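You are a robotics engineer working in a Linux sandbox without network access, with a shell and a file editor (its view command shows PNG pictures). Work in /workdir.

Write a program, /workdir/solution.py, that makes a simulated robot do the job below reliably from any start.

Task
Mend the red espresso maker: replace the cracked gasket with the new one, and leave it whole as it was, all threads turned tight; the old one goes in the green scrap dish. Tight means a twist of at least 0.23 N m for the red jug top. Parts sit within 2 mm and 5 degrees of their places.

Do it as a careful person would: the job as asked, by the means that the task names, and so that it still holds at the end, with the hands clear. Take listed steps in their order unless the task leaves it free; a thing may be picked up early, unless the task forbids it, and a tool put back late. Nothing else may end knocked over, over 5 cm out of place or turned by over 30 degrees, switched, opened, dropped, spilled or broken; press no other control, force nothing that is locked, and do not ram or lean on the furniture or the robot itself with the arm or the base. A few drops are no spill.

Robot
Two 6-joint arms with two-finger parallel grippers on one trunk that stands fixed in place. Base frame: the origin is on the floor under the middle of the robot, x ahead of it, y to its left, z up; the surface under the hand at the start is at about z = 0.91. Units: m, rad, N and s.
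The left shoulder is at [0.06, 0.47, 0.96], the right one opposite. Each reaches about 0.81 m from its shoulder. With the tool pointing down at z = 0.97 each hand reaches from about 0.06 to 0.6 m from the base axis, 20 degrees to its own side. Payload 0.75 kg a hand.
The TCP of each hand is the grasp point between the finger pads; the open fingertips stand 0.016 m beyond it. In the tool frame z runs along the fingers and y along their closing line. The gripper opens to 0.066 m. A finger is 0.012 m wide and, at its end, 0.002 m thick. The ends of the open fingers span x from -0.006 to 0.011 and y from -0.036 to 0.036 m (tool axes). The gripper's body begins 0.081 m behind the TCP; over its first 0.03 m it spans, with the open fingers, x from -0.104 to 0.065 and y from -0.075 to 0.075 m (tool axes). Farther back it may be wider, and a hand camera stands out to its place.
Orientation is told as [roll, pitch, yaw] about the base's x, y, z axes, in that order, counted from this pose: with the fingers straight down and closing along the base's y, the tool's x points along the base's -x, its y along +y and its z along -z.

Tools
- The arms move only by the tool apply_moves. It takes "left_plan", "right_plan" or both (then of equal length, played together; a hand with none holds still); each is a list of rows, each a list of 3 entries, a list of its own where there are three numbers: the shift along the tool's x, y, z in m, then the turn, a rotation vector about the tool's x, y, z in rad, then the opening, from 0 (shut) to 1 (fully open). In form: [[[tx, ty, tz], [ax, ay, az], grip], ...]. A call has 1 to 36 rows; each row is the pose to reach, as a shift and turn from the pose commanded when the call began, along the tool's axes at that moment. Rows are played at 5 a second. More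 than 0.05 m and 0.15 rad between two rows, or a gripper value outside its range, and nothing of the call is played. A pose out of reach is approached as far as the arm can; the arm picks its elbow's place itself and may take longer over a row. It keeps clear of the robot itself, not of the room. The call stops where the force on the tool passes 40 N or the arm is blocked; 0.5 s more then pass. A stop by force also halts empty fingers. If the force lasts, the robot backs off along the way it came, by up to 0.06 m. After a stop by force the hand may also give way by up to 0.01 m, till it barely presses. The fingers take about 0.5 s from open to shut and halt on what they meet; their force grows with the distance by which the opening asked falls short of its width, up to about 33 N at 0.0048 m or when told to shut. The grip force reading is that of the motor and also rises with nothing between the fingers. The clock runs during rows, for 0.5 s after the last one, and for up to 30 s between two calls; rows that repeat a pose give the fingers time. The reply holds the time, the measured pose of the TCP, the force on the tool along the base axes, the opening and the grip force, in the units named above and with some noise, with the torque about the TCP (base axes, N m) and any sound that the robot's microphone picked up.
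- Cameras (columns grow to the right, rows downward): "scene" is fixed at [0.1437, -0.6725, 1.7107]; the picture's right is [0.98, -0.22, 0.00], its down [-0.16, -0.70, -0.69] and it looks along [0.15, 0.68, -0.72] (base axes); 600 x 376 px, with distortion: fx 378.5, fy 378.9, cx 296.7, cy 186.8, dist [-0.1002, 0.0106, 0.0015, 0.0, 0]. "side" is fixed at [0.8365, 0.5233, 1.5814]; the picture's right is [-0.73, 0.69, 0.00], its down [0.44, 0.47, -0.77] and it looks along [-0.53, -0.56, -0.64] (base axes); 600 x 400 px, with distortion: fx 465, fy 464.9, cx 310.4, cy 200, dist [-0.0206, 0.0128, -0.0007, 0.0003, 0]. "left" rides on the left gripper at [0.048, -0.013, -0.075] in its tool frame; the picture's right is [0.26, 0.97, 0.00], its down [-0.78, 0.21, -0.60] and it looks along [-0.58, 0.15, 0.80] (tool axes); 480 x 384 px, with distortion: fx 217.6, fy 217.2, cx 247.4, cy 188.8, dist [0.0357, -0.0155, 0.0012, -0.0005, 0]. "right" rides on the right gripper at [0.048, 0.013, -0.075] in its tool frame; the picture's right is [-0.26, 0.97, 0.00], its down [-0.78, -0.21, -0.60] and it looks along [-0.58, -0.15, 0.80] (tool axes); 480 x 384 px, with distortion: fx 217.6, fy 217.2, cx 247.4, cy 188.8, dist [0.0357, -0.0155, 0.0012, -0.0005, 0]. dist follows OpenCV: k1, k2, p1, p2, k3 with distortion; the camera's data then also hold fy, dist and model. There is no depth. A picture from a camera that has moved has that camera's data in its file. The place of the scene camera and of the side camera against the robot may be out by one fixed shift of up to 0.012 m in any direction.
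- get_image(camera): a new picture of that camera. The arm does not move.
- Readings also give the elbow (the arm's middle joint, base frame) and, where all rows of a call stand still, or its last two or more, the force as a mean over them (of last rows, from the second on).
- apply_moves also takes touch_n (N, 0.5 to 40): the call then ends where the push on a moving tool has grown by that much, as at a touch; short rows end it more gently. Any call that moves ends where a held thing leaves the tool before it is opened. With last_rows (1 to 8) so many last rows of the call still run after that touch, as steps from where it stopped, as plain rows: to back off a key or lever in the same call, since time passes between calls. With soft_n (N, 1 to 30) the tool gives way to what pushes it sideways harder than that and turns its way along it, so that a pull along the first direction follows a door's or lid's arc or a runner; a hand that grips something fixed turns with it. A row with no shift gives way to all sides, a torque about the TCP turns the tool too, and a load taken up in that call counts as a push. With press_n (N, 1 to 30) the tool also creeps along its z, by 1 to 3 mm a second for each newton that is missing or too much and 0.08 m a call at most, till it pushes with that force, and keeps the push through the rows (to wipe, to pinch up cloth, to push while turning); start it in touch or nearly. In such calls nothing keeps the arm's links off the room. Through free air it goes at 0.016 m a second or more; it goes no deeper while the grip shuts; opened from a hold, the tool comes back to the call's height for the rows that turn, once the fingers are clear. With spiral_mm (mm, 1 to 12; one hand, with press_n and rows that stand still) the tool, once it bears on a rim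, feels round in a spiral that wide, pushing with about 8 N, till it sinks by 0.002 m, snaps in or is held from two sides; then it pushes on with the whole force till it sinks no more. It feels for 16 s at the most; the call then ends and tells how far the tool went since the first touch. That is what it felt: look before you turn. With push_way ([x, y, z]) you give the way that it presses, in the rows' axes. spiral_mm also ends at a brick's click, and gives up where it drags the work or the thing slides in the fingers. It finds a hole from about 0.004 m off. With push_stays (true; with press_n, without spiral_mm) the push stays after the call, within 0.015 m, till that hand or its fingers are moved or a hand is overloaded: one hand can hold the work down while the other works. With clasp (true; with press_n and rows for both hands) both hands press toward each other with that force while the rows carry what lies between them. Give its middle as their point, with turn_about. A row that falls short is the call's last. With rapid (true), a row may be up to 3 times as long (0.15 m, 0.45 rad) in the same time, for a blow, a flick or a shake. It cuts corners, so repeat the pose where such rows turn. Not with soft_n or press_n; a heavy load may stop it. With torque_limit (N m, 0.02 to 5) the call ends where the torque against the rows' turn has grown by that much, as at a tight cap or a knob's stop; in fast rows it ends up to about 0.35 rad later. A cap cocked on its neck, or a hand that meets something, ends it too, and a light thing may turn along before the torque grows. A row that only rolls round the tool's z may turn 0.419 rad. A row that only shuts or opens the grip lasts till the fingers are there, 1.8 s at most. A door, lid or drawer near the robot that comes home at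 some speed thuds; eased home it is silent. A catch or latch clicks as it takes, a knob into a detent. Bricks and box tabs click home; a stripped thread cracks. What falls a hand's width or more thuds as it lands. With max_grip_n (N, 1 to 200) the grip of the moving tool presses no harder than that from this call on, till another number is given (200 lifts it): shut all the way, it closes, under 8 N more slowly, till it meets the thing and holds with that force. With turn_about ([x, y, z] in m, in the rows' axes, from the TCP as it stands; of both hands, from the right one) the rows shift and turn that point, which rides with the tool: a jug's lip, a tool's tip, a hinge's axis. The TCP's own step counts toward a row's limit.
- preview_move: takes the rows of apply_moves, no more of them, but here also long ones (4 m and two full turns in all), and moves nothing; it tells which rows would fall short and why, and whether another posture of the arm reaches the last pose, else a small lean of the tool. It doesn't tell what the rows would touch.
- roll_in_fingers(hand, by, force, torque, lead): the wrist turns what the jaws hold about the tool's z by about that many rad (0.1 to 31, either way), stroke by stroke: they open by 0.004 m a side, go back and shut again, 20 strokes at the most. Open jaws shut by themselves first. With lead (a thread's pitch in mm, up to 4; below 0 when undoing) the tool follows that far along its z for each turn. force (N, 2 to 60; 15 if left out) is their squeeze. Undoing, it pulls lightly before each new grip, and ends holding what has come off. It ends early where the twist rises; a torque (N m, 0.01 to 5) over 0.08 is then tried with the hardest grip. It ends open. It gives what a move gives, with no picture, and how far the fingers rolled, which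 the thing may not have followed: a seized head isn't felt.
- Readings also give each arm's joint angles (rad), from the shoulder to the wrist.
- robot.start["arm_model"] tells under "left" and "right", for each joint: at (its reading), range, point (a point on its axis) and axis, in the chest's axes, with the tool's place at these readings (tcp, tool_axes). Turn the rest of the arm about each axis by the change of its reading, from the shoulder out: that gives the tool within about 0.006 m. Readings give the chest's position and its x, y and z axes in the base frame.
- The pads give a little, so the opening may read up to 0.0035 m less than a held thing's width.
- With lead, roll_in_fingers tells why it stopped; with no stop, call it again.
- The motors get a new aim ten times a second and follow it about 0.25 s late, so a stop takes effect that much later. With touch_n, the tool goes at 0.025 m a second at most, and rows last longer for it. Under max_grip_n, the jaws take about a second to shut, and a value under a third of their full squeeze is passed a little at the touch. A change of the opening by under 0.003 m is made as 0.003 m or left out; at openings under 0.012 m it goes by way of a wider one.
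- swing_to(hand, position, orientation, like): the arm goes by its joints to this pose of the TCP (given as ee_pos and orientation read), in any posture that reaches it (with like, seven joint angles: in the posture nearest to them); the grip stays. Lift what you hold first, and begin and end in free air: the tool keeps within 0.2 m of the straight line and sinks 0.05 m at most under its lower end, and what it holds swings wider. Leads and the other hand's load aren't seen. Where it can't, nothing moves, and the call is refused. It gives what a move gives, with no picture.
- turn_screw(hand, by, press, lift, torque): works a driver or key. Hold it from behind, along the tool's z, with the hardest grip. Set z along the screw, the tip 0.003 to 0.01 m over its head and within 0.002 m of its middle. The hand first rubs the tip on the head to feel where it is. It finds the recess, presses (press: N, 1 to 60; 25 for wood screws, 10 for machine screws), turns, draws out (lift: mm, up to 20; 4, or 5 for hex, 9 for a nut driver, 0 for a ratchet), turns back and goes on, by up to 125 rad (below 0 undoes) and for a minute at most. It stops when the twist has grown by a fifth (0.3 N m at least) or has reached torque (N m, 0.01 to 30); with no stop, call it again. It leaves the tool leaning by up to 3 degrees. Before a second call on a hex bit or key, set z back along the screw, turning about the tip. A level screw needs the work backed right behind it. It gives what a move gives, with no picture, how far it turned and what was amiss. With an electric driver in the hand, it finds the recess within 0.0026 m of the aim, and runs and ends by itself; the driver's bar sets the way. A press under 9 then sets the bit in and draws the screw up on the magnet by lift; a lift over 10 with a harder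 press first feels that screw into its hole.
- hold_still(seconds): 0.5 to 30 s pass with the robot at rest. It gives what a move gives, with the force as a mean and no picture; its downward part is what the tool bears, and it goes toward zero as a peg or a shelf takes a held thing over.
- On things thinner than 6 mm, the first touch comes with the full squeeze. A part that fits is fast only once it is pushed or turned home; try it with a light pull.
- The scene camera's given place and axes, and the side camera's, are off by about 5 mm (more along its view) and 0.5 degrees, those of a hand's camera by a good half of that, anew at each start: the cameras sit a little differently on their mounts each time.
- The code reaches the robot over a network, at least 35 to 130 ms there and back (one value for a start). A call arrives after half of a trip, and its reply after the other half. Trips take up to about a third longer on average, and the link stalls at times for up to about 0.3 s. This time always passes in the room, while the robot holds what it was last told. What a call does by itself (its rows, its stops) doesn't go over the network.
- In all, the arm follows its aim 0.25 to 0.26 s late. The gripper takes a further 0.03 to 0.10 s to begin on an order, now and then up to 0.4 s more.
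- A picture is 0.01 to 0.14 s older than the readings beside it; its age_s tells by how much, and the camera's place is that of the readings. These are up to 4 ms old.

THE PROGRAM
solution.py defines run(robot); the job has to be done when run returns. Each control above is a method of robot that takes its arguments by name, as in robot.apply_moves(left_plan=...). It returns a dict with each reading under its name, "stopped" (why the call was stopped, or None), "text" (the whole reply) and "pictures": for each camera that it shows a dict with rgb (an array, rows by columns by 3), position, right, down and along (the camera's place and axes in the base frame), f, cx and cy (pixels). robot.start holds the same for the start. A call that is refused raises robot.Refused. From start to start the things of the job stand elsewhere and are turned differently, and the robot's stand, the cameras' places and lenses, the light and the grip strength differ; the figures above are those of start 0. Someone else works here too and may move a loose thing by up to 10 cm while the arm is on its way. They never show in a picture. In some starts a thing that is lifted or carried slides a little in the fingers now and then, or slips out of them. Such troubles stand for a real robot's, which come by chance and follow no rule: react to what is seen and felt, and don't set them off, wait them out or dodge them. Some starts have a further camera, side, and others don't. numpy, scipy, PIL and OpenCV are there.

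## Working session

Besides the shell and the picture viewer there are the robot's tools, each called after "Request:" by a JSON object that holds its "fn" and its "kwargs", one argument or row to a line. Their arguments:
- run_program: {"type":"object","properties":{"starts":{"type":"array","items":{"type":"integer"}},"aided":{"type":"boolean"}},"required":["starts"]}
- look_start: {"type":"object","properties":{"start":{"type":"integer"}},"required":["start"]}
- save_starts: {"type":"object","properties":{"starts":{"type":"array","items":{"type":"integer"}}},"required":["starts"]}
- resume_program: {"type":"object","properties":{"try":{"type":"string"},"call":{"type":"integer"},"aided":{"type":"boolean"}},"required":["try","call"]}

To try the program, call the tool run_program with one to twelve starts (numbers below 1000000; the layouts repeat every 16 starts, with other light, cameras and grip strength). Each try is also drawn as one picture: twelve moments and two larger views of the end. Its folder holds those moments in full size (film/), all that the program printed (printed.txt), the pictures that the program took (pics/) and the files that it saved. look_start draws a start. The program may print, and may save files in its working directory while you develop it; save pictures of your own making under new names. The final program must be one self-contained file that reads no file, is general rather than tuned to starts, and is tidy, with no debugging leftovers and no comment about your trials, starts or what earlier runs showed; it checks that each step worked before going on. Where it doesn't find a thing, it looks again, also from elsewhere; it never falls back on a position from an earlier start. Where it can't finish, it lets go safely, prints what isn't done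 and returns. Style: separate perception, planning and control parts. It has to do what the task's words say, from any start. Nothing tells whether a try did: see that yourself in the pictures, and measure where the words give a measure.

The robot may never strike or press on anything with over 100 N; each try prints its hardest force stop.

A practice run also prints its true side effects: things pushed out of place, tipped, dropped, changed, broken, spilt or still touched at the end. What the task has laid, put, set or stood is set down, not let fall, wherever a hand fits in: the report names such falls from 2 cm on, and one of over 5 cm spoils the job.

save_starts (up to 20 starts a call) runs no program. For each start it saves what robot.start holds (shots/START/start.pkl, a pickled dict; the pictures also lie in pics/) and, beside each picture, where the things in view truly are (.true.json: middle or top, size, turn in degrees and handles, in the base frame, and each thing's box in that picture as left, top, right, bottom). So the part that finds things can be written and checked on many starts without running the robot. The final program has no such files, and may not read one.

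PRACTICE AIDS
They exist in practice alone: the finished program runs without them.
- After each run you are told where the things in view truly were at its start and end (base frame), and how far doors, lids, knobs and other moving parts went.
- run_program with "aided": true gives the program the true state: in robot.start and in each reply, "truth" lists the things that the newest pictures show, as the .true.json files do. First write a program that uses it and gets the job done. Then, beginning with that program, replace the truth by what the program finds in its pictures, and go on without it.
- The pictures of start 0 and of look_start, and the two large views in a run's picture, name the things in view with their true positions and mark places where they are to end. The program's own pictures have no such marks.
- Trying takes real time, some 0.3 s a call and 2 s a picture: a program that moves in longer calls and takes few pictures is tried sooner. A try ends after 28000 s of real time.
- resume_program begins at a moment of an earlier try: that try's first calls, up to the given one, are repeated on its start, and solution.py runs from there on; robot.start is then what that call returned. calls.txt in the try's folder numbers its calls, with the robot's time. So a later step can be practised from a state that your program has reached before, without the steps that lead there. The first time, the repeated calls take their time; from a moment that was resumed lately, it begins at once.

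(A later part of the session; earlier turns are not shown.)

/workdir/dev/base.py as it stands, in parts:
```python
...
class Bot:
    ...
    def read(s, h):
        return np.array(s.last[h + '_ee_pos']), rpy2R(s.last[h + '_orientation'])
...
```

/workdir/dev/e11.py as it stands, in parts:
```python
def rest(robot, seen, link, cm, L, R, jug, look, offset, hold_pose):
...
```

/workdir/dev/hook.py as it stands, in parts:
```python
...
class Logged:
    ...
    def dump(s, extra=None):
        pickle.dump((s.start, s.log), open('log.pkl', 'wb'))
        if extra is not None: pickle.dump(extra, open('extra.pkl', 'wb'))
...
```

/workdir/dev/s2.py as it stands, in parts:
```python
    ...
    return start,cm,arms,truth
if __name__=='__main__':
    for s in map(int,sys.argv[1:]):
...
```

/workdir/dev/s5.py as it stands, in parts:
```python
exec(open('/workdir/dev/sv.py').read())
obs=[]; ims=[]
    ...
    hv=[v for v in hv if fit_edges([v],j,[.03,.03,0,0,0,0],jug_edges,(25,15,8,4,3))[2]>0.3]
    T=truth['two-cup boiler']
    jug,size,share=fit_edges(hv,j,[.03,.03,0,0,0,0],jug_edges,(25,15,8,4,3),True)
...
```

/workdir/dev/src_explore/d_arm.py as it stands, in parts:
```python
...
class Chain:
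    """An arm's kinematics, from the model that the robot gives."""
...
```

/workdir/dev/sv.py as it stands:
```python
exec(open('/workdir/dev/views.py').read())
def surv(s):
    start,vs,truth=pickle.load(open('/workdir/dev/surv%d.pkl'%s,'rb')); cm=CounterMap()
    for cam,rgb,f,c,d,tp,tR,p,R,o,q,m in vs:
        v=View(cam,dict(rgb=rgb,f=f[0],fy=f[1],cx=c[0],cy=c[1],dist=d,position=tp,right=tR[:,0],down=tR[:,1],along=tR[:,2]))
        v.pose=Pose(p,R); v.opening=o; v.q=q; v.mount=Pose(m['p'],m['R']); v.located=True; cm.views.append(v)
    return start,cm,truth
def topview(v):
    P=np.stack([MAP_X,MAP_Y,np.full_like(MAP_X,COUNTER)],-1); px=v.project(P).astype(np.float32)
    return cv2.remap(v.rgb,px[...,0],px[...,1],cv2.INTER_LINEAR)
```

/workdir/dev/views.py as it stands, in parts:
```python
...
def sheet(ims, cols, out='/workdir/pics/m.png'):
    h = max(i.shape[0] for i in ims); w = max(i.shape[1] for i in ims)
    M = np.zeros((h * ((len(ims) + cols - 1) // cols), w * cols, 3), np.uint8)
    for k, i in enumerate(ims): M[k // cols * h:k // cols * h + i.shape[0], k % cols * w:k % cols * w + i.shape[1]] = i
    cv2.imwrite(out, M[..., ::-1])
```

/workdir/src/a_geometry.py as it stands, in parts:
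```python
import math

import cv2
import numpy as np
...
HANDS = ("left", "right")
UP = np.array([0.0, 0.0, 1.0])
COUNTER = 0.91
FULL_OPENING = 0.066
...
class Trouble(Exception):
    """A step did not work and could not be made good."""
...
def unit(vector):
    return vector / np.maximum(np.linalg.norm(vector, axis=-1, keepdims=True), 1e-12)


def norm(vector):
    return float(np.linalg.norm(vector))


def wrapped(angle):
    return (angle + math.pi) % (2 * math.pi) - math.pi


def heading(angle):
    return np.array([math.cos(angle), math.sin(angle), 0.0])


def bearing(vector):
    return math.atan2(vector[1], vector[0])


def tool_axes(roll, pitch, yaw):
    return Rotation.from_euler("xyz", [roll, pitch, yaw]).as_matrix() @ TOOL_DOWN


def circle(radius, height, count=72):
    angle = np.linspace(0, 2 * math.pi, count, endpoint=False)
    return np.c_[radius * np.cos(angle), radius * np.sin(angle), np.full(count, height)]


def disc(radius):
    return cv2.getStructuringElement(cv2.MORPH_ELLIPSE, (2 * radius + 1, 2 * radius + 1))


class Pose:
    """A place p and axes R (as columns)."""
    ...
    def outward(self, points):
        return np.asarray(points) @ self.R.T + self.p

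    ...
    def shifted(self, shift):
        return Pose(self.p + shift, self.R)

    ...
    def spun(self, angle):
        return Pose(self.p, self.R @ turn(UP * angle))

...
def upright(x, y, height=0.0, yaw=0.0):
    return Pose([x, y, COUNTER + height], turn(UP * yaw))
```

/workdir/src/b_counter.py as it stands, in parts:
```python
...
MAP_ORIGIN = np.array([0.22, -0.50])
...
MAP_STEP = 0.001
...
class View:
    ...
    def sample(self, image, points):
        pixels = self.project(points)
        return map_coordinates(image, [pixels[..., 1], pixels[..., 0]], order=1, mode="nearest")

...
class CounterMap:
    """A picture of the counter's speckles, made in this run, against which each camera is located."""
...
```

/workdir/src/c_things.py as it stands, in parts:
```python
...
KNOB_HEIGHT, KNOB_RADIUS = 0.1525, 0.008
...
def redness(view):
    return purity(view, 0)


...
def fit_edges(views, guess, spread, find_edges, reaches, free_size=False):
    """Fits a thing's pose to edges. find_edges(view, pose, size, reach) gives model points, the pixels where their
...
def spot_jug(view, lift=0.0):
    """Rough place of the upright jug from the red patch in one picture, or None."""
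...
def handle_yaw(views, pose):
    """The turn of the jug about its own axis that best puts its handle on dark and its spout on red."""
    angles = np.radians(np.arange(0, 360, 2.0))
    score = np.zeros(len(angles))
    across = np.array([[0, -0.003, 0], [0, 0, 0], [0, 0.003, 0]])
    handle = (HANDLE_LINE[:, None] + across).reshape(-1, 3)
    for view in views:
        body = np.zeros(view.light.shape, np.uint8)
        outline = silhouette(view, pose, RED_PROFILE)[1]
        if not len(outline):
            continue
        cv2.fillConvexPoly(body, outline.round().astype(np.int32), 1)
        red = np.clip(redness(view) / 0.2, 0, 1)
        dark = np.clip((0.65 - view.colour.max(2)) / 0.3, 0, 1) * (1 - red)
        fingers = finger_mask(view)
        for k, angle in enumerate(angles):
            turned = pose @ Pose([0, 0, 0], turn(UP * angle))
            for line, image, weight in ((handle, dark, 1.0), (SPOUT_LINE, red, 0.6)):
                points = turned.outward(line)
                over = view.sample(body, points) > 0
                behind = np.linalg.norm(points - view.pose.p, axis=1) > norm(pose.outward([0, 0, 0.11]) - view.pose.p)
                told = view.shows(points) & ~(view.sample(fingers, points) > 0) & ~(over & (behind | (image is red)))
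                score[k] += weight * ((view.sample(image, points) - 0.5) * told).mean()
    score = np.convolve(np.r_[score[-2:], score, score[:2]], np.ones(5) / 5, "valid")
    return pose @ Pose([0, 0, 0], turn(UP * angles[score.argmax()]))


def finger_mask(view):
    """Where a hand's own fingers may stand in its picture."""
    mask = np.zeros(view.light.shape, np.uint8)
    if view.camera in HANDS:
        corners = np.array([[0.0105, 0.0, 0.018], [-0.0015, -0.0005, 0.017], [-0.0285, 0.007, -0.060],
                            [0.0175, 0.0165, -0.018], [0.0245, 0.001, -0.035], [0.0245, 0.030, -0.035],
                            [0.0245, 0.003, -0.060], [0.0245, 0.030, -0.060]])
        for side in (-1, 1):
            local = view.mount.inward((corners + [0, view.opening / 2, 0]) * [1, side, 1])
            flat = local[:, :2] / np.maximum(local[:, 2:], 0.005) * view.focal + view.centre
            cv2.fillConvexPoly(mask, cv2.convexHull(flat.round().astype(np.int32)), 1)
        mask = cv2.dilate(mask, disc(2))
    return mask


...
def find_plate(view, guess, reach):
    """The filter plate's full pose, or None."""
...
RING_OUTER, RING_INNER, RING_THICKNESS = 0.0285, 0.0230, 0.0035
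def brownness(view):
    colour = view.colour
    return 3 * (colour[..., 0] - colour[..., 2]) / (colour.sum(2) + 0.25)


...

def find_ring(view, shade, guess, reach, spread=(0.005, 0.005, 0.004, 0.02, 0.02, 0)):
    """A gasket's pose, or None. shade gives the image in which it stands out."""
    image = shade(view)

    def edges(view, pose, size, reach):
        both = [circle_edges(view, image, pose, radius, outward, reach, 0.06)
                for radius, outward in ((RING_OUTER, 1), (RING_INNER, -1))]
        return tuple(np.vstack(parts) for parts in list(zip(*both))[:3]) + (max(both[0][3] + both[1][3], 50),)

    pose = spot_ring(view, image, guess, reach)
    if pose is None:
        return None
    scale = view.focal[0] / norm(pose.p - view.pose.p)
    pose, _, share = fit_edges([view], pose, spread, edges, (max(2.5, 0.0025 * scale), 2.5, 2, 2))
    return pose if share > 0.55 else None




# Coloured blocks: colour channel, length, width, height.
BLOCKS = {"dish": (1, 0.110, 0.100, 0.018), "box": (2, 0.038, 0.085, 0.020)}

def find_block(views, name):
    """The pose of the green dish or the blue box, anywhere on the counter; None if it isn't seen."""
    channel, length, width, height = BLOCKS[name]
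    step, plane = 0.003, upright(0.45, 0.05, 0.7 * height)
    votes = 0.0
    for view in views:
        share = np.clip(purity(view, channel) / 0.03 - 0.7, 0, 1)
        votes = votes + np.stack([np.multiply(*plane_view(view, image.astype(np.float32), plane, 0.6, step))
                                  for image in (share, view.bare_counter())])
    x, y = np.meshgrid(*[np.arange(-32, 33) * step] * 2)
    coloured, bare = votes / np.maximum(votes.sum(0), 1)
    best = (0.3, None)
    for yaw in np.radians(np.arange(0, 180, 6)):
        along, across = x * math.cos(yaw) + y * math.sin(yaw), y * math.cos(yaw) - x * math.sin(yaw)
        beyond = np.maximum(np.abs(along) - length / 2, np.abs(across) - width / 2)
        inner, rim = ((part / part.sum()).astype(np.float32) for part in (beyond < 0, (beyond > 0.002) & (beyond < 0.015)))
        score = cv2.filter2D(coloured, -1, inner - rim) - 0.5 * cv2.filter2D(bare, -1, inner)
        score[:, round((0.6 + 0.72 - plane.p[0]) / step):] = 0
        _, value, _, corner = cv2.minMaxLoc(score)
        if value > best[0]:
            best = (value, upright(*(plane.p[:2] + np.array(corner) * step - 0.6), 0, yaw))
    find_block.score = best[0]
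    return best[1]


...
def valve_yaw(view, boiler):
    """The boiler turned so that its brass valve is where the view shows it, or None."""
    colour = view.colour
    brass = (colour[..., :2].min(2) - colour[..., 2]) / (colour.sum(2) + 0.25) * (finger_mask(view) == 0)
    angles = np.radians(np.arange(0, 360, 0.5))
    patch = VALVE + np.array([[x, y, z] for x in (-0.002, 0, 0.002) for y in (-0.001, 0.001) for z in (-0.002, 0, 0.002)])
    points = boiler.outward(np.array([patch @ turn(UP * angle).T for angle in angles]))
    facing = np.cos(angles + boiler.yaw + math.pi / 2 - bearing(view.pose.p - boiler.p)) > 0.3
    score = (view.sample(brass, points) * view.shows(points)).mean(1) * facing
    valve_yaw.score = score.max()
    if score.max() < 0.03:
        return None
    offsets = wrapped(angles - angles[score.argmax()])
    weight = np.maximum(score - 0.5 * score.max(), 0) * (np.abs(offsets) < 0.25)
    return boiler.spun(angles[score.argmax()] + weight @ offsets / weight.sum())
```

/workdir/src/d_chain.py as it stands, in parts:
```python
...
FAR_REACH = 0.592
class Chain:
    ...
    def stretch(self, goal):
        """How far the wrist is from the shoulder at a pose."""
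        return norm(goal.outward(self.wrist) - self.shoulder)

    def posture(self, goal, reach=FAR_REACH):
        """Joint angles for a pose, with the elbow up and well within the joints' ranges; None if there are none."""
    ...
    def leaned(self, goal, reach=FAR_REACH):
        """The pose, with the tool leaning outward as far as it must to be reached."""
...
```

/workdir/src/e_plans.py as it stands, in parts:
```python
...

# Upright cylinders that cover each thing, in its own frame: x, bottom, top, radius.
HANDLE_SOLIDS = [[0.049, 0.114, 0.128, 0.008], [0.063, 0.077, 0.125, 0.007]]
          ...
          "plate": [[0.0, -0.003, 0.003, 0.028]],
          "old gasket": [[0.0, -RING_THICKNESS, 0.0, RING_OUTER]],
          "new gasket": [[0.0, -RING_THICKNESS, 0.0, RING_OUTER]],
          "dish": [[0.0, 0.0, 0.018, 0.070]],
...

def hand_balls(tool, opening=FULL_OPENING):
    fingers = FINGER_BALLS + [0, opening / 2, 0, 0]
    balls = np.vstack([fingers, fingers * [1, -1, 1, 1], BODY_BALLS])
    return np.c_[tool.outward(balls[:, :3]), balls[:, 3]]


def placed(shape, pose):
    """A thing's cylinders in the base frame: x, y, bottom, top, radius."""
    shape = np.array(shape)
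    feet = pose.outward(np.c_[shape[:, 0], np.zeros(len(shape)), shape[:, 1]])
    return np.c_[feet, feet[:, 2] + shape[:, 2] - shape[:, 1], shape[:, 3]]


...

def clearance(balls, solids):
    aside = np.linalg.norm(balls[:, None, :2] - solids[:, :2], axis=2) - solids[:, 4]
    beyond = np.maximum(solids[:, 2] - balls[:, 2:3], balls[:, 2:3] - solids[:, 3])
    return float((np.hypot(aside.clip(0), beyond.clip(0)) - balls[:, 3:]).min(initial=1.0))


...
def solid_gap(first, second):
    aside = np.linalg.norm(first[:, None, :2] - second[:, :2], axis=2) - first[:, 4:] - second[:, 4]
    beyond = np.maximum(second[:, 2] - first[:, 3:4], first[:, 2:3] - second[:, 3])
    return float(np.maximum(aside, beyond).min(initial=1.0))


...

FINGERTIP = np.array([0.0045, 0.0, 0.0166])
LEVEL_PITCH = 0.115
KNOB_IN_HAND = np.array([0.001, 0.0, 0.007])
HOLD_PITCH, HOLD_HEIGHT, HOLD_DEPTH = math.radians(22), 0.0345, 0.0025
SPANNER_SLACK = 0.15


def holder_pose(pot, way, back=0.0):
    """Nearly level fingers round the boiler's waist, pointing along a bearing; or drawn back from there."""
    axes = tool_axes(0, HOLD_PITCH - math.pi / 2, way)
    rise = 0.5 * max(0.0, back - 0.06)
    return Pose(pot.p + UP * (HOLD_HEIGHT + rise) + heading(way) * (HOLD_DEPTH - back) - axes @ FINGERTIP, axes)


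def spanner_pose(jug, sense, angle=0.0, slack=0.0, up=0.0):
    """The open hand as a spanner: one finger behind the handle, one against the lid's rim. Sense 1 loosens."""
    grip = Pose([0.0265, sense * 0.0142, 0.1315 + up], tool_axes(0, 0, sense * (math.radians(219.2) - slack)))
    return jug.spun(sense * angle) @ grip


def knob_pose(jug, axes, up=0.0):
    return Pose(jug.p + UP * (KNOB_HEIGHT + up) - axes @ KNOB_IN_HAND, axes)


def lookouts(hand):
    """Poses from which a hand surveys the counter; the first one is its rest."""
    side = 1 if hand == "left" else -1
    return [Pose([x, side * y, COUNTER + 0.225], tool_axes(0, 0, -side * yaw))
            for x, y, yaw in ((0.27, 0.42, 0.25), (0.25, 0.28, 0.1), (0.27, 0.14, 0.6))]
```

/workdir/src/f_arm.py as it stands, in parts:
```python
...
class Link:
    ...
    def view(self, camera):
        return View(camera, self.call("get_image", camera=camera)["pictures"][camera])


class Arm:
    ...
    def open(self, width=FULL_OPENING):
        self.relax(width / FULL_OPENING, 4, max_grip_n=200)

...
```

View /workdir/pics/m.png

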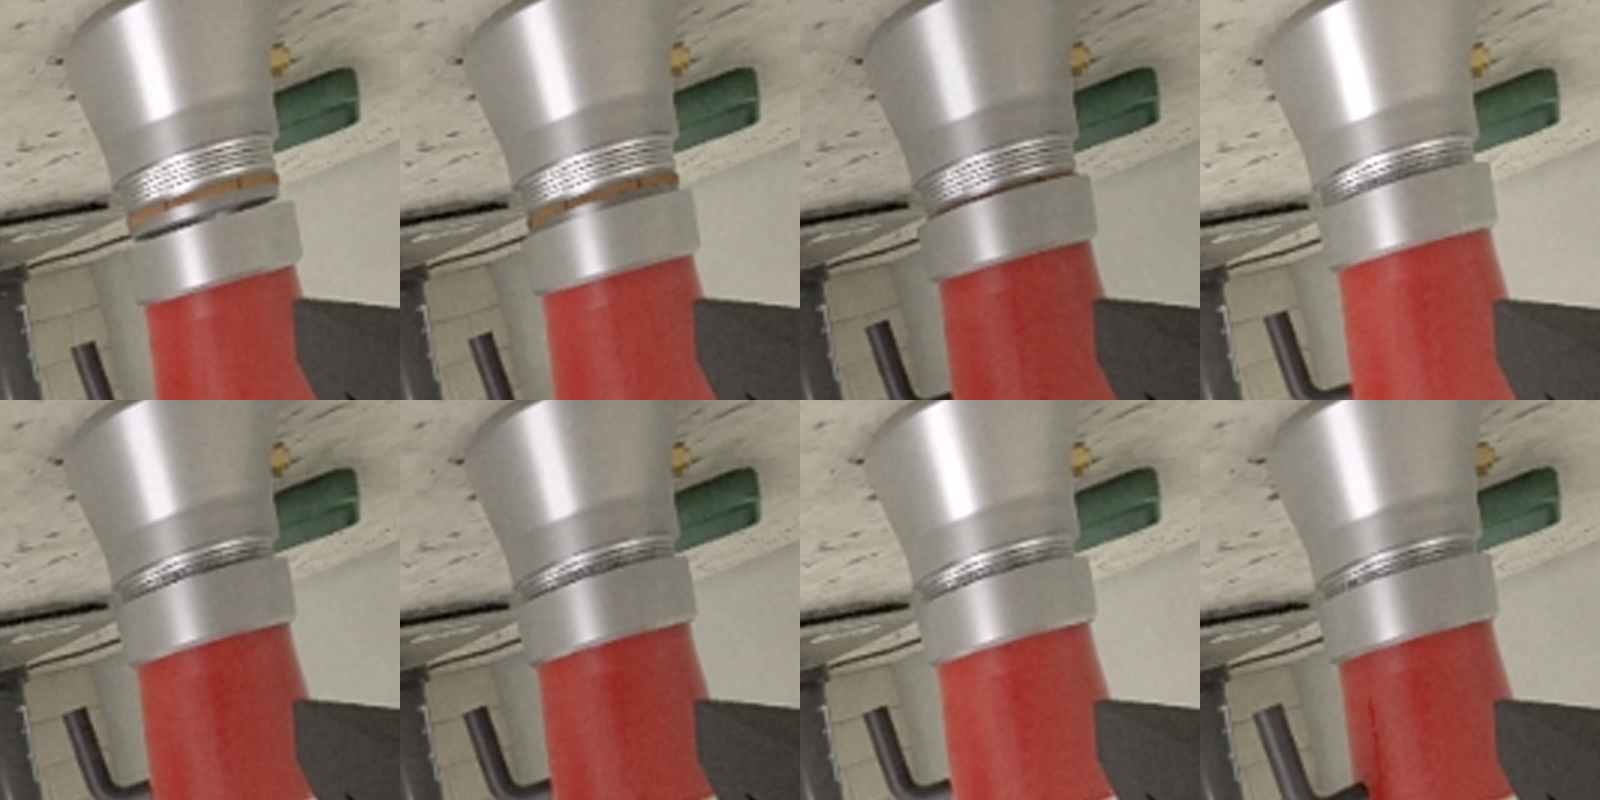

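```bash
cd /workdir; python3 - <<'E'
p='src/c_things.py'; s=open(p).read()
s=s.replace("    find_block.score = best[0]\n","").replace("    valve_yaw.score = score.max()\n","")
s=s.replace('"box": (2, 0.038, 0.085, 0.020)','"box": (2, 0.085, 0.038, 0.020)')
s=s.replace('''    score = np.zeros(len(angles))
    across =''','''    score = 0.04 * (np.cos(angles) > 0.99)
    across =''')
s=s.replace('''def finger_mask(view):''','''def find_jug(view, guess):
    """The upright jug at the height of the guess: near it, or else wherever the view shows it. None if it isn't seen."""
    for rough in (guess, spot_jug(view, guess.height)):
        if rough is not None:
            jug, _, share = fit_edges([view], Pose(rough.p, guess.R), [0.01, 0.01, 0, 0, 0, 0], jug_edges,
                                      (25, 15, 8, 4, 3))
            if share > 0.6:
                return handle_yaw([view], jug)
    return None


def finger_mask(view):''')
s=s.replace("def find_ring(view, shade, guess, reach, spread=(0.005, 0.005, 0.004, 0.02, 0.02, 0)):","def find_ring(view, shade, guess, reach):")
s=s.replace("    pose, _, share = fit_edges([view], pose, spread, edges, (max(2.5, 0.0025 * scale), 2.5, 2, 2))\n",
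"""    pose, _, share = fit_edges([view], pose, [0.005, 0.005, 0.004, 0.1, 0.1, 0], edges,
                               (max(2.5, 0.0025 * scale), 2.5, 2, 2))
""")
s+='''

def shows_old_gasket(view, boiler):
    """Whether a view from the side shows the brown band on the boiler's neck."""
    toward = bearing(view.pose.p - boiler.p)
    wall = np.array([[boiler.p + RING_OUTER * heading(toward + angle) + UP * height
                      for angle in np.linspace(-0.9, 0.9, 19)] for height in np.arange(0.052, 0.0701, 0.001)])
    profile = np.median(view.sample(brownness(view) * (redness(view) < 0.2), wall), 1)
    return profile[4:-4].max() - max(profile[:4].mean(), profile[-4:].mean()) > 0.12
'''
open(p,'w').write(s)

p='src/e_plans.py'; s=open(p).read()
a=s.index('# Upright cylinders'); b=s.index('def hand_balls')
s=s[:a].rstrip()+'\n\n\n'+s[b:]
a=s.index('def placed'); b=s.index('def clearance')
s=s[:a]+s[b:]
open(p,'w').write(s)
E
cat > src/c_world.py <<'E'


# ----------------------------------------------------------------------------
# Perception: what is known of the whole scene
# ----------------------------------------------------------------------------

# Upright cylinders that cover each thing, in its own frame: x, bottom, top, radius.
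RING_SOLIDS = [[0.0, -RING_THICKNESS, 0.0, RING_OUTER]]
SOLIDS = {"boiler": [[0.0, 0.0, 0.067, 0.039]],
          "jug": [[0.0, 0.049, 0.140, 0.038], [0.0, 0.140, 0.157, 0.009], [-0.040, 0.120, 0.131, 0.006],
                  [0.049, 0.114, 0.128, 0.008], [0.063, 0.077, 0.125, 0.007]],
          "plate": [[0.0, -0.0031, 0.0021, 0.028]],
          "old gasket": RING_SOLIDS,
          "new gasket": RING_SOLIDS,
          "dish": [[0.0, 0.0, 0.018, 0.070]],
          "box": [[x, 0.0, 0.024, 0.028] for x in (-0.025, 0.0, 0.025)]}
WORKTOP = np.array([[0.0, 0.0, 0.0, COUNTER, 10.0]])

# Heights of the floors that things are laid on, and of each part's frame in its seat on the boiler.
FLOORS = {"dish": 0.004, "box": 0.020}
SEATS = {"old gasket": 0.0625, "new gasket": 0.0625, "plate": 0.0644, "jug": 0.006}
SHADES = {"old gasket": brownness, "new gasket": whiteness}
THREAD = 3 * math.pi


def placed(shape, pose):
    """A thing's cylinders in the base frame: x, y, bottom, top, radius."""
    shape = np.array(shape)
    feet = pose.outward(np.c_[shape[:, 0], np.zeros(len(shape)), shape[:, 1]])
    return np.c_[feet, feet[:, 2] + shape[:, 2] - shape[:, 1], shape[:, 3]]


def lying(name, place, floor=0.0):
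    return upright(place[0], place[1], floor - SOLIDS[name][0][1])


class World:
    """Where the things are, as far as the pictures have told."""

    def __init__(self):
        self.counter = CounterMap()
        self.places = {}
        self.stack = ["boiler"]  # The boiler, and the parts that lie open on it.
        self.twist = 0.0  # How far the jug is unscrewed from tight; None while it is off.
        self.room_map = None

    def solids(self, *without):
        return np.vstack([np.zeros((0, 5))] + [placed(SOLIDS[name], pose) for name, pose in self.places.items()
                                                if name not in without])

    def load(self, name):
        """The things that come along when this one is lifted."""
        return ["jug", "boiler"] if name == "jug" and self.twist is not None else [name]

    def seat(self, name):
        return self.places["boiler"].shifted(UP * SEATS[name])

    def chart(self):
        """Works out the room on the counter, with the things of the job thought away."""
        bare = self.counter.bare()
        for x, y, _, _, radius in np.vstack([self.solids("jug")]):
            column, row = (np.array([x, y]) - MAP_ORIGIN) / MAP_STEP
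            cv2.circle(bare, (round(column), round(row)), round((radius + 0.01) / MAP_STEP), 1, -1)
        bare = cv2.morphologyEx(bare, cv2.MORPH_CLOSE, disc(12))
        self.room_map = cv2.distanceTransform(np.pad(bare[1:-1, 1:-1], 1), cv2.DIST_L2, 5) * MAP_STEP

    def room(self, points):
        """How far points are from the counter's edge and from everything that is no part of the job."""
        cells = (np.atleast_2d(points)[:, :2] - MAP_ORIGIN) / MAP_STEP
        return map_coordinates(self.room_map, cells.T[::-1], order=0)

    def note(self, name, pose):
        if name == "jug" and self.twist is not None:
            self.places["boiler"] = upright(pose.p[0], pose.p[1], 0, pose.yaw - self.twist)
        elif name in self.stack:
            shift = (pose.p - self.places[name].p) * [1, 1, 0]
            self.places.update({part: self.places[part].shifted(shift) for part in self.stack})
        self.places[name] = pose

    def turn_jug(self, angle):
        """Notes that the jug has been turned on its thread."""
        jug = self.places["jug"]
        self.twist += angle
        self.places["jug"] = upright(jug.p[0], jug.p[1], SEATS["jug"] * np.clip(self.twist / THREAD, 0, 1), jug.yaw + angle)

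    def sight(self, name, view, guess, reach):
        """A thing's pose in a view, within reach of the guess; None if it isn't seen there."""
        if name == "jug":
            return find_jug(view, guess)
        if name in BLOCKS:
            return find_block([view], name)
        pose = find_plate(view, guess, reach) if name == "plate" else find_ring(view, SHADES[name], guess, reach)
        return pose and pose.spun(guess.yaw - pose.yaw)

    def recheck(self, name, view):
        """Looks for a thing round its last known place; tells whether it was seen."""
        guess = self.places[name]
        pose = self.sight(name, view, guess, 0.015)
        if pose is None and name in SEATS and name != "jug":
            pose = self.sight(name, view, guess, 0.11)
        if pose is not None:
            self.note(name, pose)
        return pose is not None

    def discover(self, name, view):
        """Looks for a loose gasket or the plate wherever it may have come to lie; tells whether it was seen."""
        guesses = [(self.seat(name), 0.03), (lying(name, self.places[name].p), 0.12)]
        guesses += [(lying(name, self.places[block].p, floor), 0.05) for block, floor in FLOORS.items()]
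        for guess, reach in guesses:
            pose = self.sight(name, view, guess, reach)
            if pose is not None and self.room(pose.p)[0] > 0:
                self.places[name] = pose
                return True
        return False

    def align(self, view):
        """Corrects the pot's place across the line of sight of a view from the side; tells whether it was there."""
        jug = self.places["jug"]
        seen, _, share = fit_edges([view], jug, [0.003, 0.003, 0, 0, 0, 0], jug_edges, (8, 6, 4, 3))
        across = unit(np.cross(UP, jug.p - view.pose.p))
        if share > 0.4:
            self.note("jug", jug.shifted(across * (across @ (seen.p - jug.p))))
        return share > 0.4

    def read_valve(self, view):
        """Takes the boiler's turn from its valve; tells whether that was seen."""
        boiler = valve_yaw(view, self.places["boiler"])
        if boiler is not None:
            if self.twist is not None:
                self.twist -= wrapped(boiler.yaw - self.places["boiler"].yaw)
            self.places["boiler"] = boiler
        return boiler is not None
E
sed -i 's/np.vstack(\[self.solids("jug")\])/self.solids("jug")/' src/c_world.py
python3 - <<'E'
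p='/workdir/src/e_plans.py'; s=open(p).read()
a=s.index('FINGERTIP = ')
s=s[:a]+'''FINGERTIP = np.array([0.0045, 0.0, 0.0166])
TIP_CORNERS = np.array([[0.00937, 0.0, 0.01717], [-0.00052, 0.0, 0.01604]])
LEVEL_PITCH = 0.115
KNOB_IN_HAND = np.array([0.001, 0.0, 0.007])
HOLD_PITCH, HOLD_HEIGHT, HOLD_DEPTH = math.radians(22), 0.0345, 0.0025
WATCH_BACK = 0.12
SPANNER_SLACK = 0.15

# How a thing is handled: the opening to come with, the squeeze, the least and most that the jaws may then read,
# the height to come in from, the tool's pitches to choose from, and the slack on each of the tool's axes.
Style = namedtuple("Style", "opening force widths hover pitches slack")
FLAT_PITCHES = [LEVEL_PITCH + lean for lean in (0, 0.15, -0.15, 0.3, -0.3, 0.45)]
RING_STYLE = Style(0.016, 12, (0.0035, 0.0049), 0.03, FLAT_PITCHES, np.array([0.002, 0.0007, 0.0003, 0.01, 0.02, 0.05]))
STYLES = {"jug": Style(0.033, 200, (0.013, 0.017), 0.028, [0, -0.15, -0.3, -0.45, -0.6],
                       np.array([0.001, 0.001, 0.0012, 0.008, 0.008, 0.05])),
          "plate": Style(FULL_OPENING, 10, (0.053, 0.0575), 0.025, FLAT_PITCHES,
                         np.array([0.002, 0.0007, 0.0005, 0.007, 0.02, 0.05])),
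          "old gasket": RING_STYLE,
          "new gasket": RING_STYLE}


def grip_on(name, hand, pitch, depth):
    """The tool's pose in a thing's frame: on the jug's knob, across the plate, or on a gasket's wall with the
    gasket on the side that the hand's camera faces. The fingertips reach a depth below a flat thing's frame."""
    axes = tool_axes(0, pitch, 0)
    if name == "jug":
        return Pose(UP * KNOB_HEIGHT - axes @ KNOB_IN_HAND, axes)
    corners = TIP_CORNERS @ axes.T
    dipped = np.maximum(corners[:, 2].min() + 0.0025 - corners[:, 2], 0)
    tip = np.r_[dipped @ corners[:, :2] / dipped.sum(), corners[:, 2].min()]
    aside = 0.0 if name == "plate" else 0.0255 if hand == "right" else -0.0255
    return Pose(np.array([0, aside, -depth]) - tip, axes)


def holder_pose(boiler, way, back=0.0):
    """Nearly level fingers round the boiler's waist, pointing along a bearing; or drawn back from there."""
    axes = tool_axes(0, HOLD_PITCH - math.pi / 2, way)
    rise = 0.5 * max(0.0, back - 0.06)
    return Pose(boiler.p + UP * (HOLD_HEIGHT + rise) + heading(way) * (HOLD_DEPTH - back) - axes @ FINGERTIP, axes)


def spanner_pose(jug, sense, angle=0.0, slack=0.0, up=0.0):
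    """The open hand as a spanner: one finger behind the handle, one against the lid's rim. Sense 1 loosens."""
    grip = Pose([0.0265, sense * 0.0142, 0.1315 + up], tool_axes(0, 0, sense * (math.radians(219.2) - slack)))
    return jug.spun(sense * angle) @ grip


def above(chain, place, height, roll=0.0):
    """The fingertips at a height over a place, pointing down, with the wrist rolled from its middle."""
    axes = tool_axes(0, 0, bearing(place - chain.shoulder) + roll)
    return Pose(np.r_[place[:2], COUNTER + height] - axes @ FINGERTIP, axes)


def lookouts(hand):
    """Poses from which a hand surveys the counter; the last one is its rest."""
    side = 1 if hand == "left" else -1
    return [Pose([x, side * y, COUNTER + 0.225], tool_axes(0, 0, -side * yaw))
            for x, y, yaw in ((0.25, 0.28, 0.1), (0.27, 0.14, 0.6), (0.25, 0.45, 0.15))]


def valve_lookouts(chain, boiler):
    """Poses with the camera on the valve's side of the boiler, then on its other sides."""
    for side in boiler.yaw + math.pi / 2 + np.radians([0, -90, 90, 180]):
        poses = (chain.leaned(Pose(boiler.p + heading(side) * 0.035 + UP * 0.195, tool_axes(0, 0, side + math.pi + roll)))
                 for roll in (0, 0.4, -0.4))
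        yield from [pose for pose in poses if chain.posture(pose) is not None][:1]


# ----------------------------------------------------------------------------
# Planning: who does what, and where
# ----------------------------------------------------------------------------

# The tool's pose is place @ grip, from the thing's present place to the target.
Carry = namedtuple("Carry", "hand name grip target")
# The worker turns the jug from above while the helper, pointing along the way, holds the boiler.
Setup = namedtuple("Setup", "worker helper boiler way")

SPOTS = np.array([[x, y, COUNTER] for x in np.arange(0.29, 0.58, 0.015) for y in np.arange(-0.36, 0.54, 0.015)])
HEADROOM = 0.012
CRANK_SPAN = 0.8
HANDLE_FROM_WAY = np.radians([-38, -26])


class Planner:
    def __init__(self, world, chains):
        self.world, self.chains = world, chains

    def _distance(self, hand, points):
        return np.linalg.norm(np.atleast_2d(points)[:, :2] - self.chains[hand].shoulder[:2], axis=1)

    def nearest_hand(self, place):
        return min(HANDS, key=lambda hand: self._distance(hand, place)[0])

    def _shape(self, name):
        return sum((SOLIDS[part] for part in self.world.load(name)), [])

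    def _gaps(self, radius, *without):
        """For each spot, the room that a thing of this radius has there."""
        solids = self.world.solids(*without)
        aside = np.linalg.norm(SPOTS[:, None, :2] - solids[:, :2], axis=2) - solids[:, 4]
        return np.minimum(aside.min(1), self.world.room(SPOTS) + 0.005) - radius

    def spots(self, name, cost):
        """Free places on the counter for a thing, the best first. cost is one number for each of SPOTS."""
        load = self.world.load(name)
        gaps = self._gaps(SOLIDS[name][0][3], *load)
        cost = cost + 3 * np.maximum(0.05 - gaps, 0)
        if "jug" not in load:
            cost = cost + 2 * np.maximum(0.135 - np.linalg.norm((SPOTS - self.world.places["jug"].p)[:, :2], axis=1), 0)
        return [lying(load[-1], SPOTS[k]) for k in np.argsort(cost) if gaps[k] > 0.02 and cost[k] < 10]

    def parking(self, name, hand):
        """Spots near the boiler for a part that is to go back, off the middle where the hands pass things on."""
        reach = self._distance(hand, SPOTS)
        cost = np.linalg.norm(SPOTS - self.world.places["boiler"].p, axis=1) + 0.1 * (np.abs(SPOTS[:, 1]) < 0.09)
        return self.spots(name, cost + 2 * np.maximum(reach - 0.44, 0) + 10 * ((reach > 0.51) | (reach < 0.24)))[:25]

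    def _stances(self, hand, name, place, grip, spins):
        """Of the grip's turns about the thing's axis, those at which the hand can work: cost, turn, the wrist's roll."""
        chain, style, world = self.chains[hand], STYLES[name], self.world
        body = placed(self._shape(name)[:1], place)
        under = [part for part, pose in world.places.items() if solid_gap(body, placed(SOLIDS[part], pose)) < 0.004]
        solids, found = world.solids(*world.load(name), *under), []
        for spin in spins:
            tool = place.spun(spin) @ grip
            q = chain.posture(tool)
            if q is not None and chain.posture(tool.shifted(UP * style.hover)) is not None:
                room = clearance(hand_balls(tool, style.opening), solids)
                if room > 0.005:
                    cost = 0.05 * abs(q[5]) + 20 * max(0, 0.025 - room) + 5 * max(0, chain.stretch(tool) - 0.55)
                    found.append((cost, spin, q[5]))
        return found

    def carry(self, hand, name, target, depth, keep_turn=False, place=None, grip=None, pitches=6):
        """A way for one hand to bring a thing to a target, or None. With grip, the thing is in the hand already."""
        place = place or self.world.places[name]
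        if self._distance(hand, [place.p, target.p]).max() > 0.72:
            return None
        spins = np.radians(np.arange(0, 360, 15))
        for base in [grip] if grip else [grip_on(name, hand, pitch, depth) for pitch in STYLES[name].pitches[:pitches]]:
            starts = [(0, 0, 0)] if grip else self._stances(hand, name, place, base, spins)
            ends = starts and self._stances(hand, name, target, base, [s[1] for s in starts] if keep_turn else spins)
            pairs = sorted((a[0] + b[0] + 0.1 * abs(a[2] - b[2]), a[1], b[1]) for a in starts for b in ends
                           if a[1] == b[1] or not keep_turn)
            for _, first, last in pairs[:12]:
                carry = Carry(hand, name, Pose([0, 0, 0]).spun(first) @ base, target.spun(last - first))
                if self.path(carry, place) is not None:
                    return carry
        return None

    def relay(self, name, target, depth, pitches):
        """A carry to a spot from where the other hand can go on to the target, or None."""
        place = self.world.places[name]
        giver = self.nearest_hand(place.p)
        taker = HANDS[giver == "left"]
        far = np.maximum(self._distance(giver, SPOTS), self._distance(taker, SPOTS))
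        for spot in self.spots(name, 2 * far + 10 * (far > 0.66))[:25]:
            if self.carry(taker, name, target, depth, place=spot, pitches=pitches):
                carry = self.carry(giver, name, spot, depth, pitches=pitches)
                if carry:
                    return carry
        return None

    def path(self, carry, place):
        """The thing's poses from just above a place to just above the target, as low as it may go; or None."""
        chain, world, name = self.chains[carry.hand], self.world, carry.name
        shape, solids = self._shape(name), np.vstack([world.solids(*world.load(name)), WORKTOP])
        if solid_gap(placed(shape, carry.target)[3:], solids) < 0.01:
            return None
        rolls = [wrapped((end @ carry.grip).yaw + math.pi - bearing(end.p - chain.shoulder)) for end in (place, carry.target)]
        spin = rolls[1] - rolls[0] + bearing(carry.target.p - chain.shoulder) - bearing(place.p - chain.shoulder)
        shift = (carry.target.p - place.p) * [1, 1, 0]
        shares = np.linspace(0, 1, 2 + int(max(norm(shift) / 0.018, abs(spin) / 0.15)))
        options = []
        for bow in (0, 0.06, -0.06, 0.12, -0.12)[:5 if norm(shift) > 0.1 else 1]:
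            points = place.p + np.outer(shares, shift) + np.outer(np.sin(math.pi * shares) ** 0.7 * bow, unit(np.cross(UP, shift)))
            poses = [upright(x, y, 0, place.yaw + share * spin) for (x, y, _), share in zip(points, shares)]
            heights = np.array([self._clear_height(pose, shape, carry, solids) for pose in poses])
            heights = np.max([heights, np.r_[heights[1:], 0], np.r_[place.height, heights[:-1]]], 0)
            poses = [pose.shifted(UP * height) for pose, height in zip(poses, heights)]
            if all(chain.posture(pose @ carry.grip, FAR_REACH + 0.008) is not None for pose in poses):
                options.append((np.mean(heights) + 0.05 * abs(bow) + 0.05 * np.mean(world.room(points) < 0.04), poses))
        return min(options, key=lambda option: option[0])[1] if options else None

    def _clear_height(self, pose, shape, carry, solids):
        """The height to which a thing must be raised from a pose, so that it and the hand pass over what is there."""
        balls, body = hand_balls(pose @ carry.grip, STYLES[carry.name].opening), placed(shape, pose)
        parts = np.vstack([body[:, [0, 1, 2, 4]], balls - np.outer(balls[:, 3], [0, 0, 1, 0])])
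        over = np.linalg.norm(parts[:, None, :2] - solids[:, :2], axis=2) < parts[:, 3:] + solids[:, 4] + 0.012
        height = ((solids[:, 3] - parts[:, 2:3])[over]).max() + HEADROOM
        unknown = self.world.room(pose.p)[0] < shape[0][3]
        return max(height, COUNTER + 0.04 - body[:, 2].min()) if unknown else height

    def setup(self, home):
        """Where the pot is to stand for both hands to work at it, as near to its present place as may be."""
        boiler, load = self.world.places["boiler"], ("jug", "boiler")
        spots = np.vstack([boiler.p, SPOTS])
        gaps = np.r_[0.04, self._gaps(0.039, *load)]
        ways, options = np.radians(np.arange(-120, 121, 6)), []
        for worker, helper in (HANDS, HANDS[::-1]):
            near, far = self._distance(worker, spots), self._distance(helper, spots)
            base = (6 * np.linalg.norm(spots - boiler.p, axis=1) + 3 * np.linalg.norm(spots - home.p, axis=1)
                    + 10 * np.maximum(near - 0.46, 0) + 10 * np.maximum(far - 0.74, 0) + 20 * np.maximum(0.04 - gaps, 0))
            for k in np.flatnonzero((gaps > 0.02) & (0.27 < near) & (near < 0.5) & (far < 0.81)):
                for way in ways[np.abs(wrapped(ways - bearing(spots[k] - self.chains[helper].shoulder))) < 1.0]:
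                    as_it_is = k == 0 and HANDLE_FROM_WAY[0] <= wrapped(boiler.yaw - way) <= HANDLE_FROM_WAY[1]
                    yaw = boiler.yaw if as_it_is else way + HANDLE_FROM_WAY.mean()
                    cost = base[k] + 0.5 * (not as_it_is) + 0.2 * abs(wrapped(yaw - boiler.yaw))
                    options.append((cost, worker, helper, k, yaw, way))
        solids, best = self.world.solids(*load), (math.inf, None)
        for cost, worker, helper, k, yaw, way in sorted(options):
            if cost >= best[0]:
                break
            setup = Setup(worker, helper, upright(*spots[k, :2], 0, yaw), way)
            best = min(best, (cost + self._strain(setup, solids), setup), key=lambda option: option[0])
        if best[1] is None:
            raise Trouble("there is no place where both hands can work at the pot")
        return best[1]

    def _strain(self, setup, solids):
        """How awkward a setup is for the hands; infinite if they can't work there."""
        worker, helper, boiler = self.chains[setup.worker], self.chains[setup.helper], setup.boiler
        strain = 0.0
        for back in (0.0, 0.03, 0.06, WATCH_BACK):
            tool = holder_pose(boiler, setup.way, back)
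            q, balls = helper.posture(tool), hand_balls(tool)
            low = balls[(balls[:, 2] - balls[:, 3] < COUNTER + 0.06) & (balls[:, 0] > 0.34)]
            room = min(clearance(balls, solids), (self.world.room(low) - low[:, 3] + 0.01).min(initial=1.0))
            if q is None or abs(q[4]) < 0.22 or room < 0.008:
                return math.inf
            strain = max(strain, 30 * max(0, 0.025 - room) + 2 * max(0, 0.35 - abs(q[4])))
        for sense, angles in ((1, (0, CRANK_SPAN + 0.1)), (-1, (-CRANK_SPAN, 0.25))):
            poses = [spanner_pose(boiler, sense, angles[0], SPANNER_SLACK, 0.025), spanner_pose(boiler, sense, angles[0]),
                     spanner_pose(boiler, sense, angles[1]), spanner_pose(boiler, sense, angles[1], SPANNER_SLACK, 0.025)]
            postures = [worker.posture(pose) for pose in poses]
            if any(q is None for q in postures) or np.ptp([q[5] for q in postures]) > 2:
                return math.inf
        return strain if worker.posture(above(worker, boiler.p, 0.172)) is not None else math.inf
'''
open(p,'w').write(s)
p='/workdir/src/a_geometry.py'; s=open(p).read()
s=s.replace("import math\n","import math\nfrom collections import namedtuple\n",1)
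open(p,'w').write(s)
E
cat > dev/pl.py <<'E'
exec(open('/workdir/dev/sv.py').read())
import sys, os
def world_of(s):
    f='/workdir/dev/world%d.pkl'%s
    if not os.path.exists(f):
        start,cm,truth=surv(s); w=World(); w.counter=cm
        T=truth['two-cup boiler']; w.note('jug',upright(*T['centre'][:2],0,math.radians(T['yaw']+180)))
        for n in BLOCKS: w.places[n]=find_block(cm.views,n)
        w.places['new gasket']=lying('new gasket',w.places['box'].p,0.02)
        w.chart(); pickle.dump((start,{k:(v.p,v.R) for k,v in w.places.items()},w.room_map),open(f,'wb'))
    start,pl,rm=pickle.load(open(f,'rb')); w=World(); w.places={k:Pose(*v) for k,v in pl.items()}; w.room_map=rm
    return w,Planner(w,{h:Chain(start,h) for h in HANDS})
def fc(c):
    if c is None: return 'NONE'
    pitch=math.asin(c.grip.R[:,0][2]) ; return '%s pitch %.2f to (%.3f,%.3f)'%(c.hand[0],pitch,*c.target.p[:2])
if __name__=='__main__':
  ims=[]
  for s in map(int,sys.argv[1:]):
    w,P=world_of(s); home=w.places['boiler']; t=time.time(); st=P.setup(home); t1=time.time()-t
    im=cv2.cvtColor(((w.room_map>0)*60+195).astype(np.uint8),cv2.COLOR_GRAY2RGB)
    def px(p): return tuple(((np.array(p[:2])-MAP_ORIGIN)/MAP_STEP).round().astype(int).tolist())
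    def dr(sol,col):
        for x,y,_,_,r in sol: cv2.circle(im,px((x,y)),round(r*1000),col,2)
    dr(w.solids(),(0,0,0))
    for b in hand_balls(holder_pose(st.boiler,st.way)): cv2.circle(im,px(b),round(b[3]*1000),(0,160,255),1)
    out=['%d %s move %.0f turn %.0f way %.0f strain %.2f %.1fs'%(s,st.worker,1000*norm(st.boiler.p-home.p),math.degrees(wrapped(st.boiler.yaw-home.yaw)),math.degrees(st.way),P._strain(st,w.solids('jug','boiler')),t1)]
    def go(name,targets,keep=False,hands=None,**k):
        t=time.time(); c=None
        for T in targets:
            for h in hands or sorted(HANDS,key=lambda h:P._distance(h,T.p)[0]):
                c=c or P.carry(h,name,T,0.001,keep,**k)
        if c:
            path=P.path(c,w.places[name]); cv2.polylines(im,[np.array([px(p.p) for p in path])],False,(255,0,255),2)
            w.note(name,c.target); dr(placed(SOLIDS[name],c.target),(255,0,0))
            out.append('%s: %s top %.0f %.1fs'%(name,fc(c),1000*max(p.height+SOLIDS[w.load(name)[-1]][0][1] for p in path),time.time()-t))
        else: out.append(name+': NONE')
        return c
    go('jug',[st.boiler],True)
    w.note('jug',st.boiler); w.twist=None; w.places['jug']=w.seat('jug').spun(math.pi)
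    go('jug',P.parking('jug',st.worker),hands=[st.worker])
    w.places['plate']=w.seat('plate'); go('plate',P.parking('plate',st.worker),hands=[st.worker])
    w.places['old gasket']=w.seat('old gasket')
    for name,T in (('old gasket',lying('old gasket',w.places['dish'].p,0.004)),('new gasket',w.seat('new gasket'))):
        if not go(name,[T],pitches=4):
            t=time.time(); c=P.relay(name,T,0.002,4); out.append('relay '+fc(c)+' %.1fs'%(time.time()-t))
            if c: w.note(name,c.target); dr(placed(SOLIDS[name],c.target),(0,200,0)); go(name,[T],pitches=4)
    go('plate',[w.seat('plate')]); go('jug',[w.seat('jug').spun(math.pi)],True)
    del w.places['plate'],w.places['new gasket']; w.twist=0; w.note('jug',st.boiler); go('jug',[home],True)
    print('\n    '.join([out[0],' | '.join(out[1:])]))
    im=cv2.resize(np.ascontiguousarray(im[100:,:450][::-1]),None,fx=0.45,fy=0.45,interpolation=cv2.INTER_AREA); cv2.putText(im,str(s),(5,20),0,0.7,(0,0,0)); ims.append(im)
  sheet(ims,8)
E
python3 dev/pl.py 0 1 2 3 4 5 6 7 8 9 10 11 12 13 14 15
```

```text
Traceback (most recent call last):
  File "/workdir/dev/pl.py", line 19, in <module>
    w,P=world_of(s); home=w.places['boiler']; t=time.time(); st=P.setup(home); t1=time.time()-t
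                                                                ~~~~~~~^^^^^^
  File "/workdir/src/e_plans.py", line 281, in setup
    raise Trouble("there is no place where both hands can work at the pot")
Trouble: there is no place where both hands can work at the pot
```

```bash
cd /workdir; cat > dev/pl2.py <<'E'
__name__='x'
exec(open('/workdir/dev/pl.py').read())
w,P=world_of(0); L,R=P.chains['left'],P.chains['right']; b=w.places['boiler']
print(L.limits, L.wrist, L.shoulder, L.upper_arm+L.forearm)
sol=w.solids('jug','boiler')
for way in range(0,120,12):
    bb=upright(*b.p[:2],0,math.radians(way-32)); o=[]
    for back in (0,0.12):
        t=holder_pose(bb,math.radians(way),back); q=R.posture(t); o.append((None if q is None else q[3:].round(2), round(clearance(hand_balls(t),sol),3)))
    sp=[]
    for sense, angles in ((1, (0, CRANK_SPAN + 0.1)), (-1, (-CRANK_SPAN, 0.25))):
        for a in angles:
            t=spanner_pose(bb,sense,a,0,0.025); q=L.posture(t); sp.append((round(L.stretch(t),3),None if q is None else round(q[5],2)))
    print(way,o,sp)
print(L.stretch(above(L,b.p,0.172)))
E
python3 dev/pl2.py
```

```text
[[-3.0543  3.0543]
 [-1.8151  1.2217]
 [ 0.0349  3.1067]
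 [-3.0543  3.0543]
 [-1.8326  2.1991]
 [-3.0543  3.0543]] [ 0.     -0.     -0.1997] [0.06   0.4699 0.96  ] 0.6057541136803746
0 [(None, 0.069), (None, 0.161)] [(0.586, np.float64(-2.22)), (0.565, np.float64(-1.34)), (0.588, np.float64(-2.78)), (0.59, np.float64(2.51))]
12 [(array([-1.27,  1.08,  1.66]), 0.063), (array([-1.26,  1.25,  1.8 ]), 0.142)] [(0.582, np.float64(-2.02)), (0.56, np.float64(-1.13)), (0.585, np.float64(-2.58)), (0.592, np.float64(2.71))]
24 [(array([-1.39,  0.81,  1.74]), 0.055), (array([-1.41,  0.98,  1.91]), 0.121)] [(0.577, np.float64(-1.82)), (0.555, np.float64(-0.91)), (0.581, np.float64(-2.38)), (0.593, None)]
36 [(array([ 1.56, -0.56, -1.3 ]), 0.043), (array([ 1.5 , -0.72, -1.12]), 0.1)] [(0.572, np.float64(-1.61)), (0.551, np.float64(-0.7)), (0.576, np.float64(-2.18)), (0.592, None)]
48 [(array([ 1.24, -0.32, -1.1 ]), 0.033), (array([ 1.1 , -0.46, -0.88]), 0.078)] [(0.567, np.float64(-1.4)), (0.547, np.float64(-0.48)), (0.571, np.float64(-1.97)), (0.591, None)]
60 [(array([ 0.22, -0.15, -0.2 ]), 0.026), (array([ 0.16, -0.28, -0.13]), 0.057)] [(0.562, np.float64(-1.19)), (0.544, np.float64(-0.26)), (0.566, np.float64(-1.76)), (0.588, np.float64(-2.78))]
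72 [(array([-1.11, -0.27,  1.  ]), 0.024), (array([-0.95, -0.4 ,  0.77]), 0.041)] [(0.556, np.float64(-0.98)), (0.543, np.float64(-0.03)), (0.561, np.float64(-1.55)), (0.585, np.float64(-2.58))]
84 [(array([-1.51, -0.51,  1.27]), 0.005), (array([-1.43, -0.66,  1.08]), 0.037)] [(0.552, np.float64(-0.76)), (0.542, np.float64(0.19)), (0.556, np.float64(-1.34)), (0.581, np.float64(-2.38))]
96 [(array([ 1.43,  0.76, -1.76]), -0.011), (array([ 1.46,  0.92, -1.93]), 0.037)] [(0.548, np.float64(-0.54)), (0.542, np.float64(0.41)), (0.551, np.float64(-1.12)), (0.577, np.float64(-2.18))]
108 [(array([ 1.29,  1.01, -1.68]), -0.011), (array([ 1.29,  1.18, -1.83]), 0.037)] [(0.545, np.float64(-0.32)), (0.544, np.float64(0.63)), (0.548, np.float64(-0.9)), (0.571, np.float64(-1.97))]
0.5886246713778375
```

```bash
cd /workdir; cat > dev/pl2.py <<'E'
__name__='x'
exec(open('/workdir/dev/pl.py').read())
w,P=world_of(0); L,R=P.chains['left'],P.chains['right']; b=w.places['boiler']
sol=w.solids('jug','boiler')
way=math.radians(72); bb=upright(*b.p[:2],0,way-0.55)
for back in (0,0.03,0.06,0.12):
    balls=hand_balls(holder_pose(bb,way,back)); low = balls[(balls[:, 2] - balls[:, 3] < COUNTER + 0.06) & (balls[:, 0] > 0.34)]
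    print(np.c_[low,w.room(low)].round(3))
print(P._strain(Setup('left','right',bb,way),sol), w.room_map.max())
for sense, angles in ((1, (0, CRANK_SPAN + 0.1)), (-1, (-CRANK_SPAN, 0.25))):
    poses = [spanner_pose(bb, sense, angles[0], SPANNER_SLACK, 0.025), spanner_pose(bb, sense, angles[0]), spanner_pose(bb, sense, angles[1]), spanner_pose(bb, sense, angles[1], SPANNER_SLACK, 0.025)]
    print([L.posture(p) for p in poses])
print(L.posture(above(L,b.p,0.172)))
E
python3 dev/pl2.py
```

```text
[[ 0.345  0.123  0.947  0.006  0.041]
 [ 0.411  0.102  0.947  0.006  0.048]
 [ 0.41   0.089  0.953  0.011  0.057]
 [ 0.408  0.07   0.963  0.017  0.045]
 [ 0.404  0.044  0.974  0.026  0.037]
 [ 0.392 -0.006  0.995  0.031  0.018]
 [ 0.368  0.001  0.995  0.031  0.017]
 [ 0.345  0.009  0.995  0.031  0.024]
 [ 0.358  0.009  0.936  0.013  0.025]]
[[ 0.402  0.073  0.947  0.006  0.051]
 [ 0.401  0.06   0.953  0.011  0.045]
 [ 0.399  0.041  0.963  0.017  0.042]
 [ 0.395  0.016  0.974  0.026  0.04 ]
 [ 0.383 -0.035  0.995  0.031  0.   ]
 [ 0.359 -0.027  0.995  0.031  0.   ]
 [ 0.349 -0.019  0.936  0.013  0.003]]
[[ 0.393  0.045  0.947  0.006  0.049]
 [ 0.392  0.032  0.953  0.011  0.048]
 [ 0.39   0.013  0.963  0.017  0.036]
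 [ 0.386 -0.013  0.974  0.026  0.01 ]
 [ 0.374 -0.063  0.995  0.031  0.   ]
 [ 0.35  -0.056  0.995  0.031  0.   ]]
[]
inf 0.1464387
[array([ 0.7808,  0.389 ,  1.0101, -0.    ,  1.7426, -1.12  ]), array([ 0.7808,  0.3755,  1.1151, -0.    ,  1.6509, -0.97  ]), array([ 0.8251,  0.3097,  1.2155, -0.    ,  1.6164, -0.0257]), array([ 0.8251,  0.3185,  1.1185, -0.    ,  1.7046, -0.1757])]
[array([ 0.7771,  0.4126,  0.9727, -0.    ,  1.7563, -1.392 ]), array([ 0.7771,  0.3973,  1.0811, -0.    ,  1.6632, -1.542 ]), array([ 0.7951,  0.5309,  0.8632, -0.    ,  1.7475, -2.574 ]), array([ 0.7951,  0.5643,  0.7205, -0.    ,  1.8568, -2.424 ])]
[ 0.8387  0.5263  0.6729 -0.      1.9424  0.0001]
```

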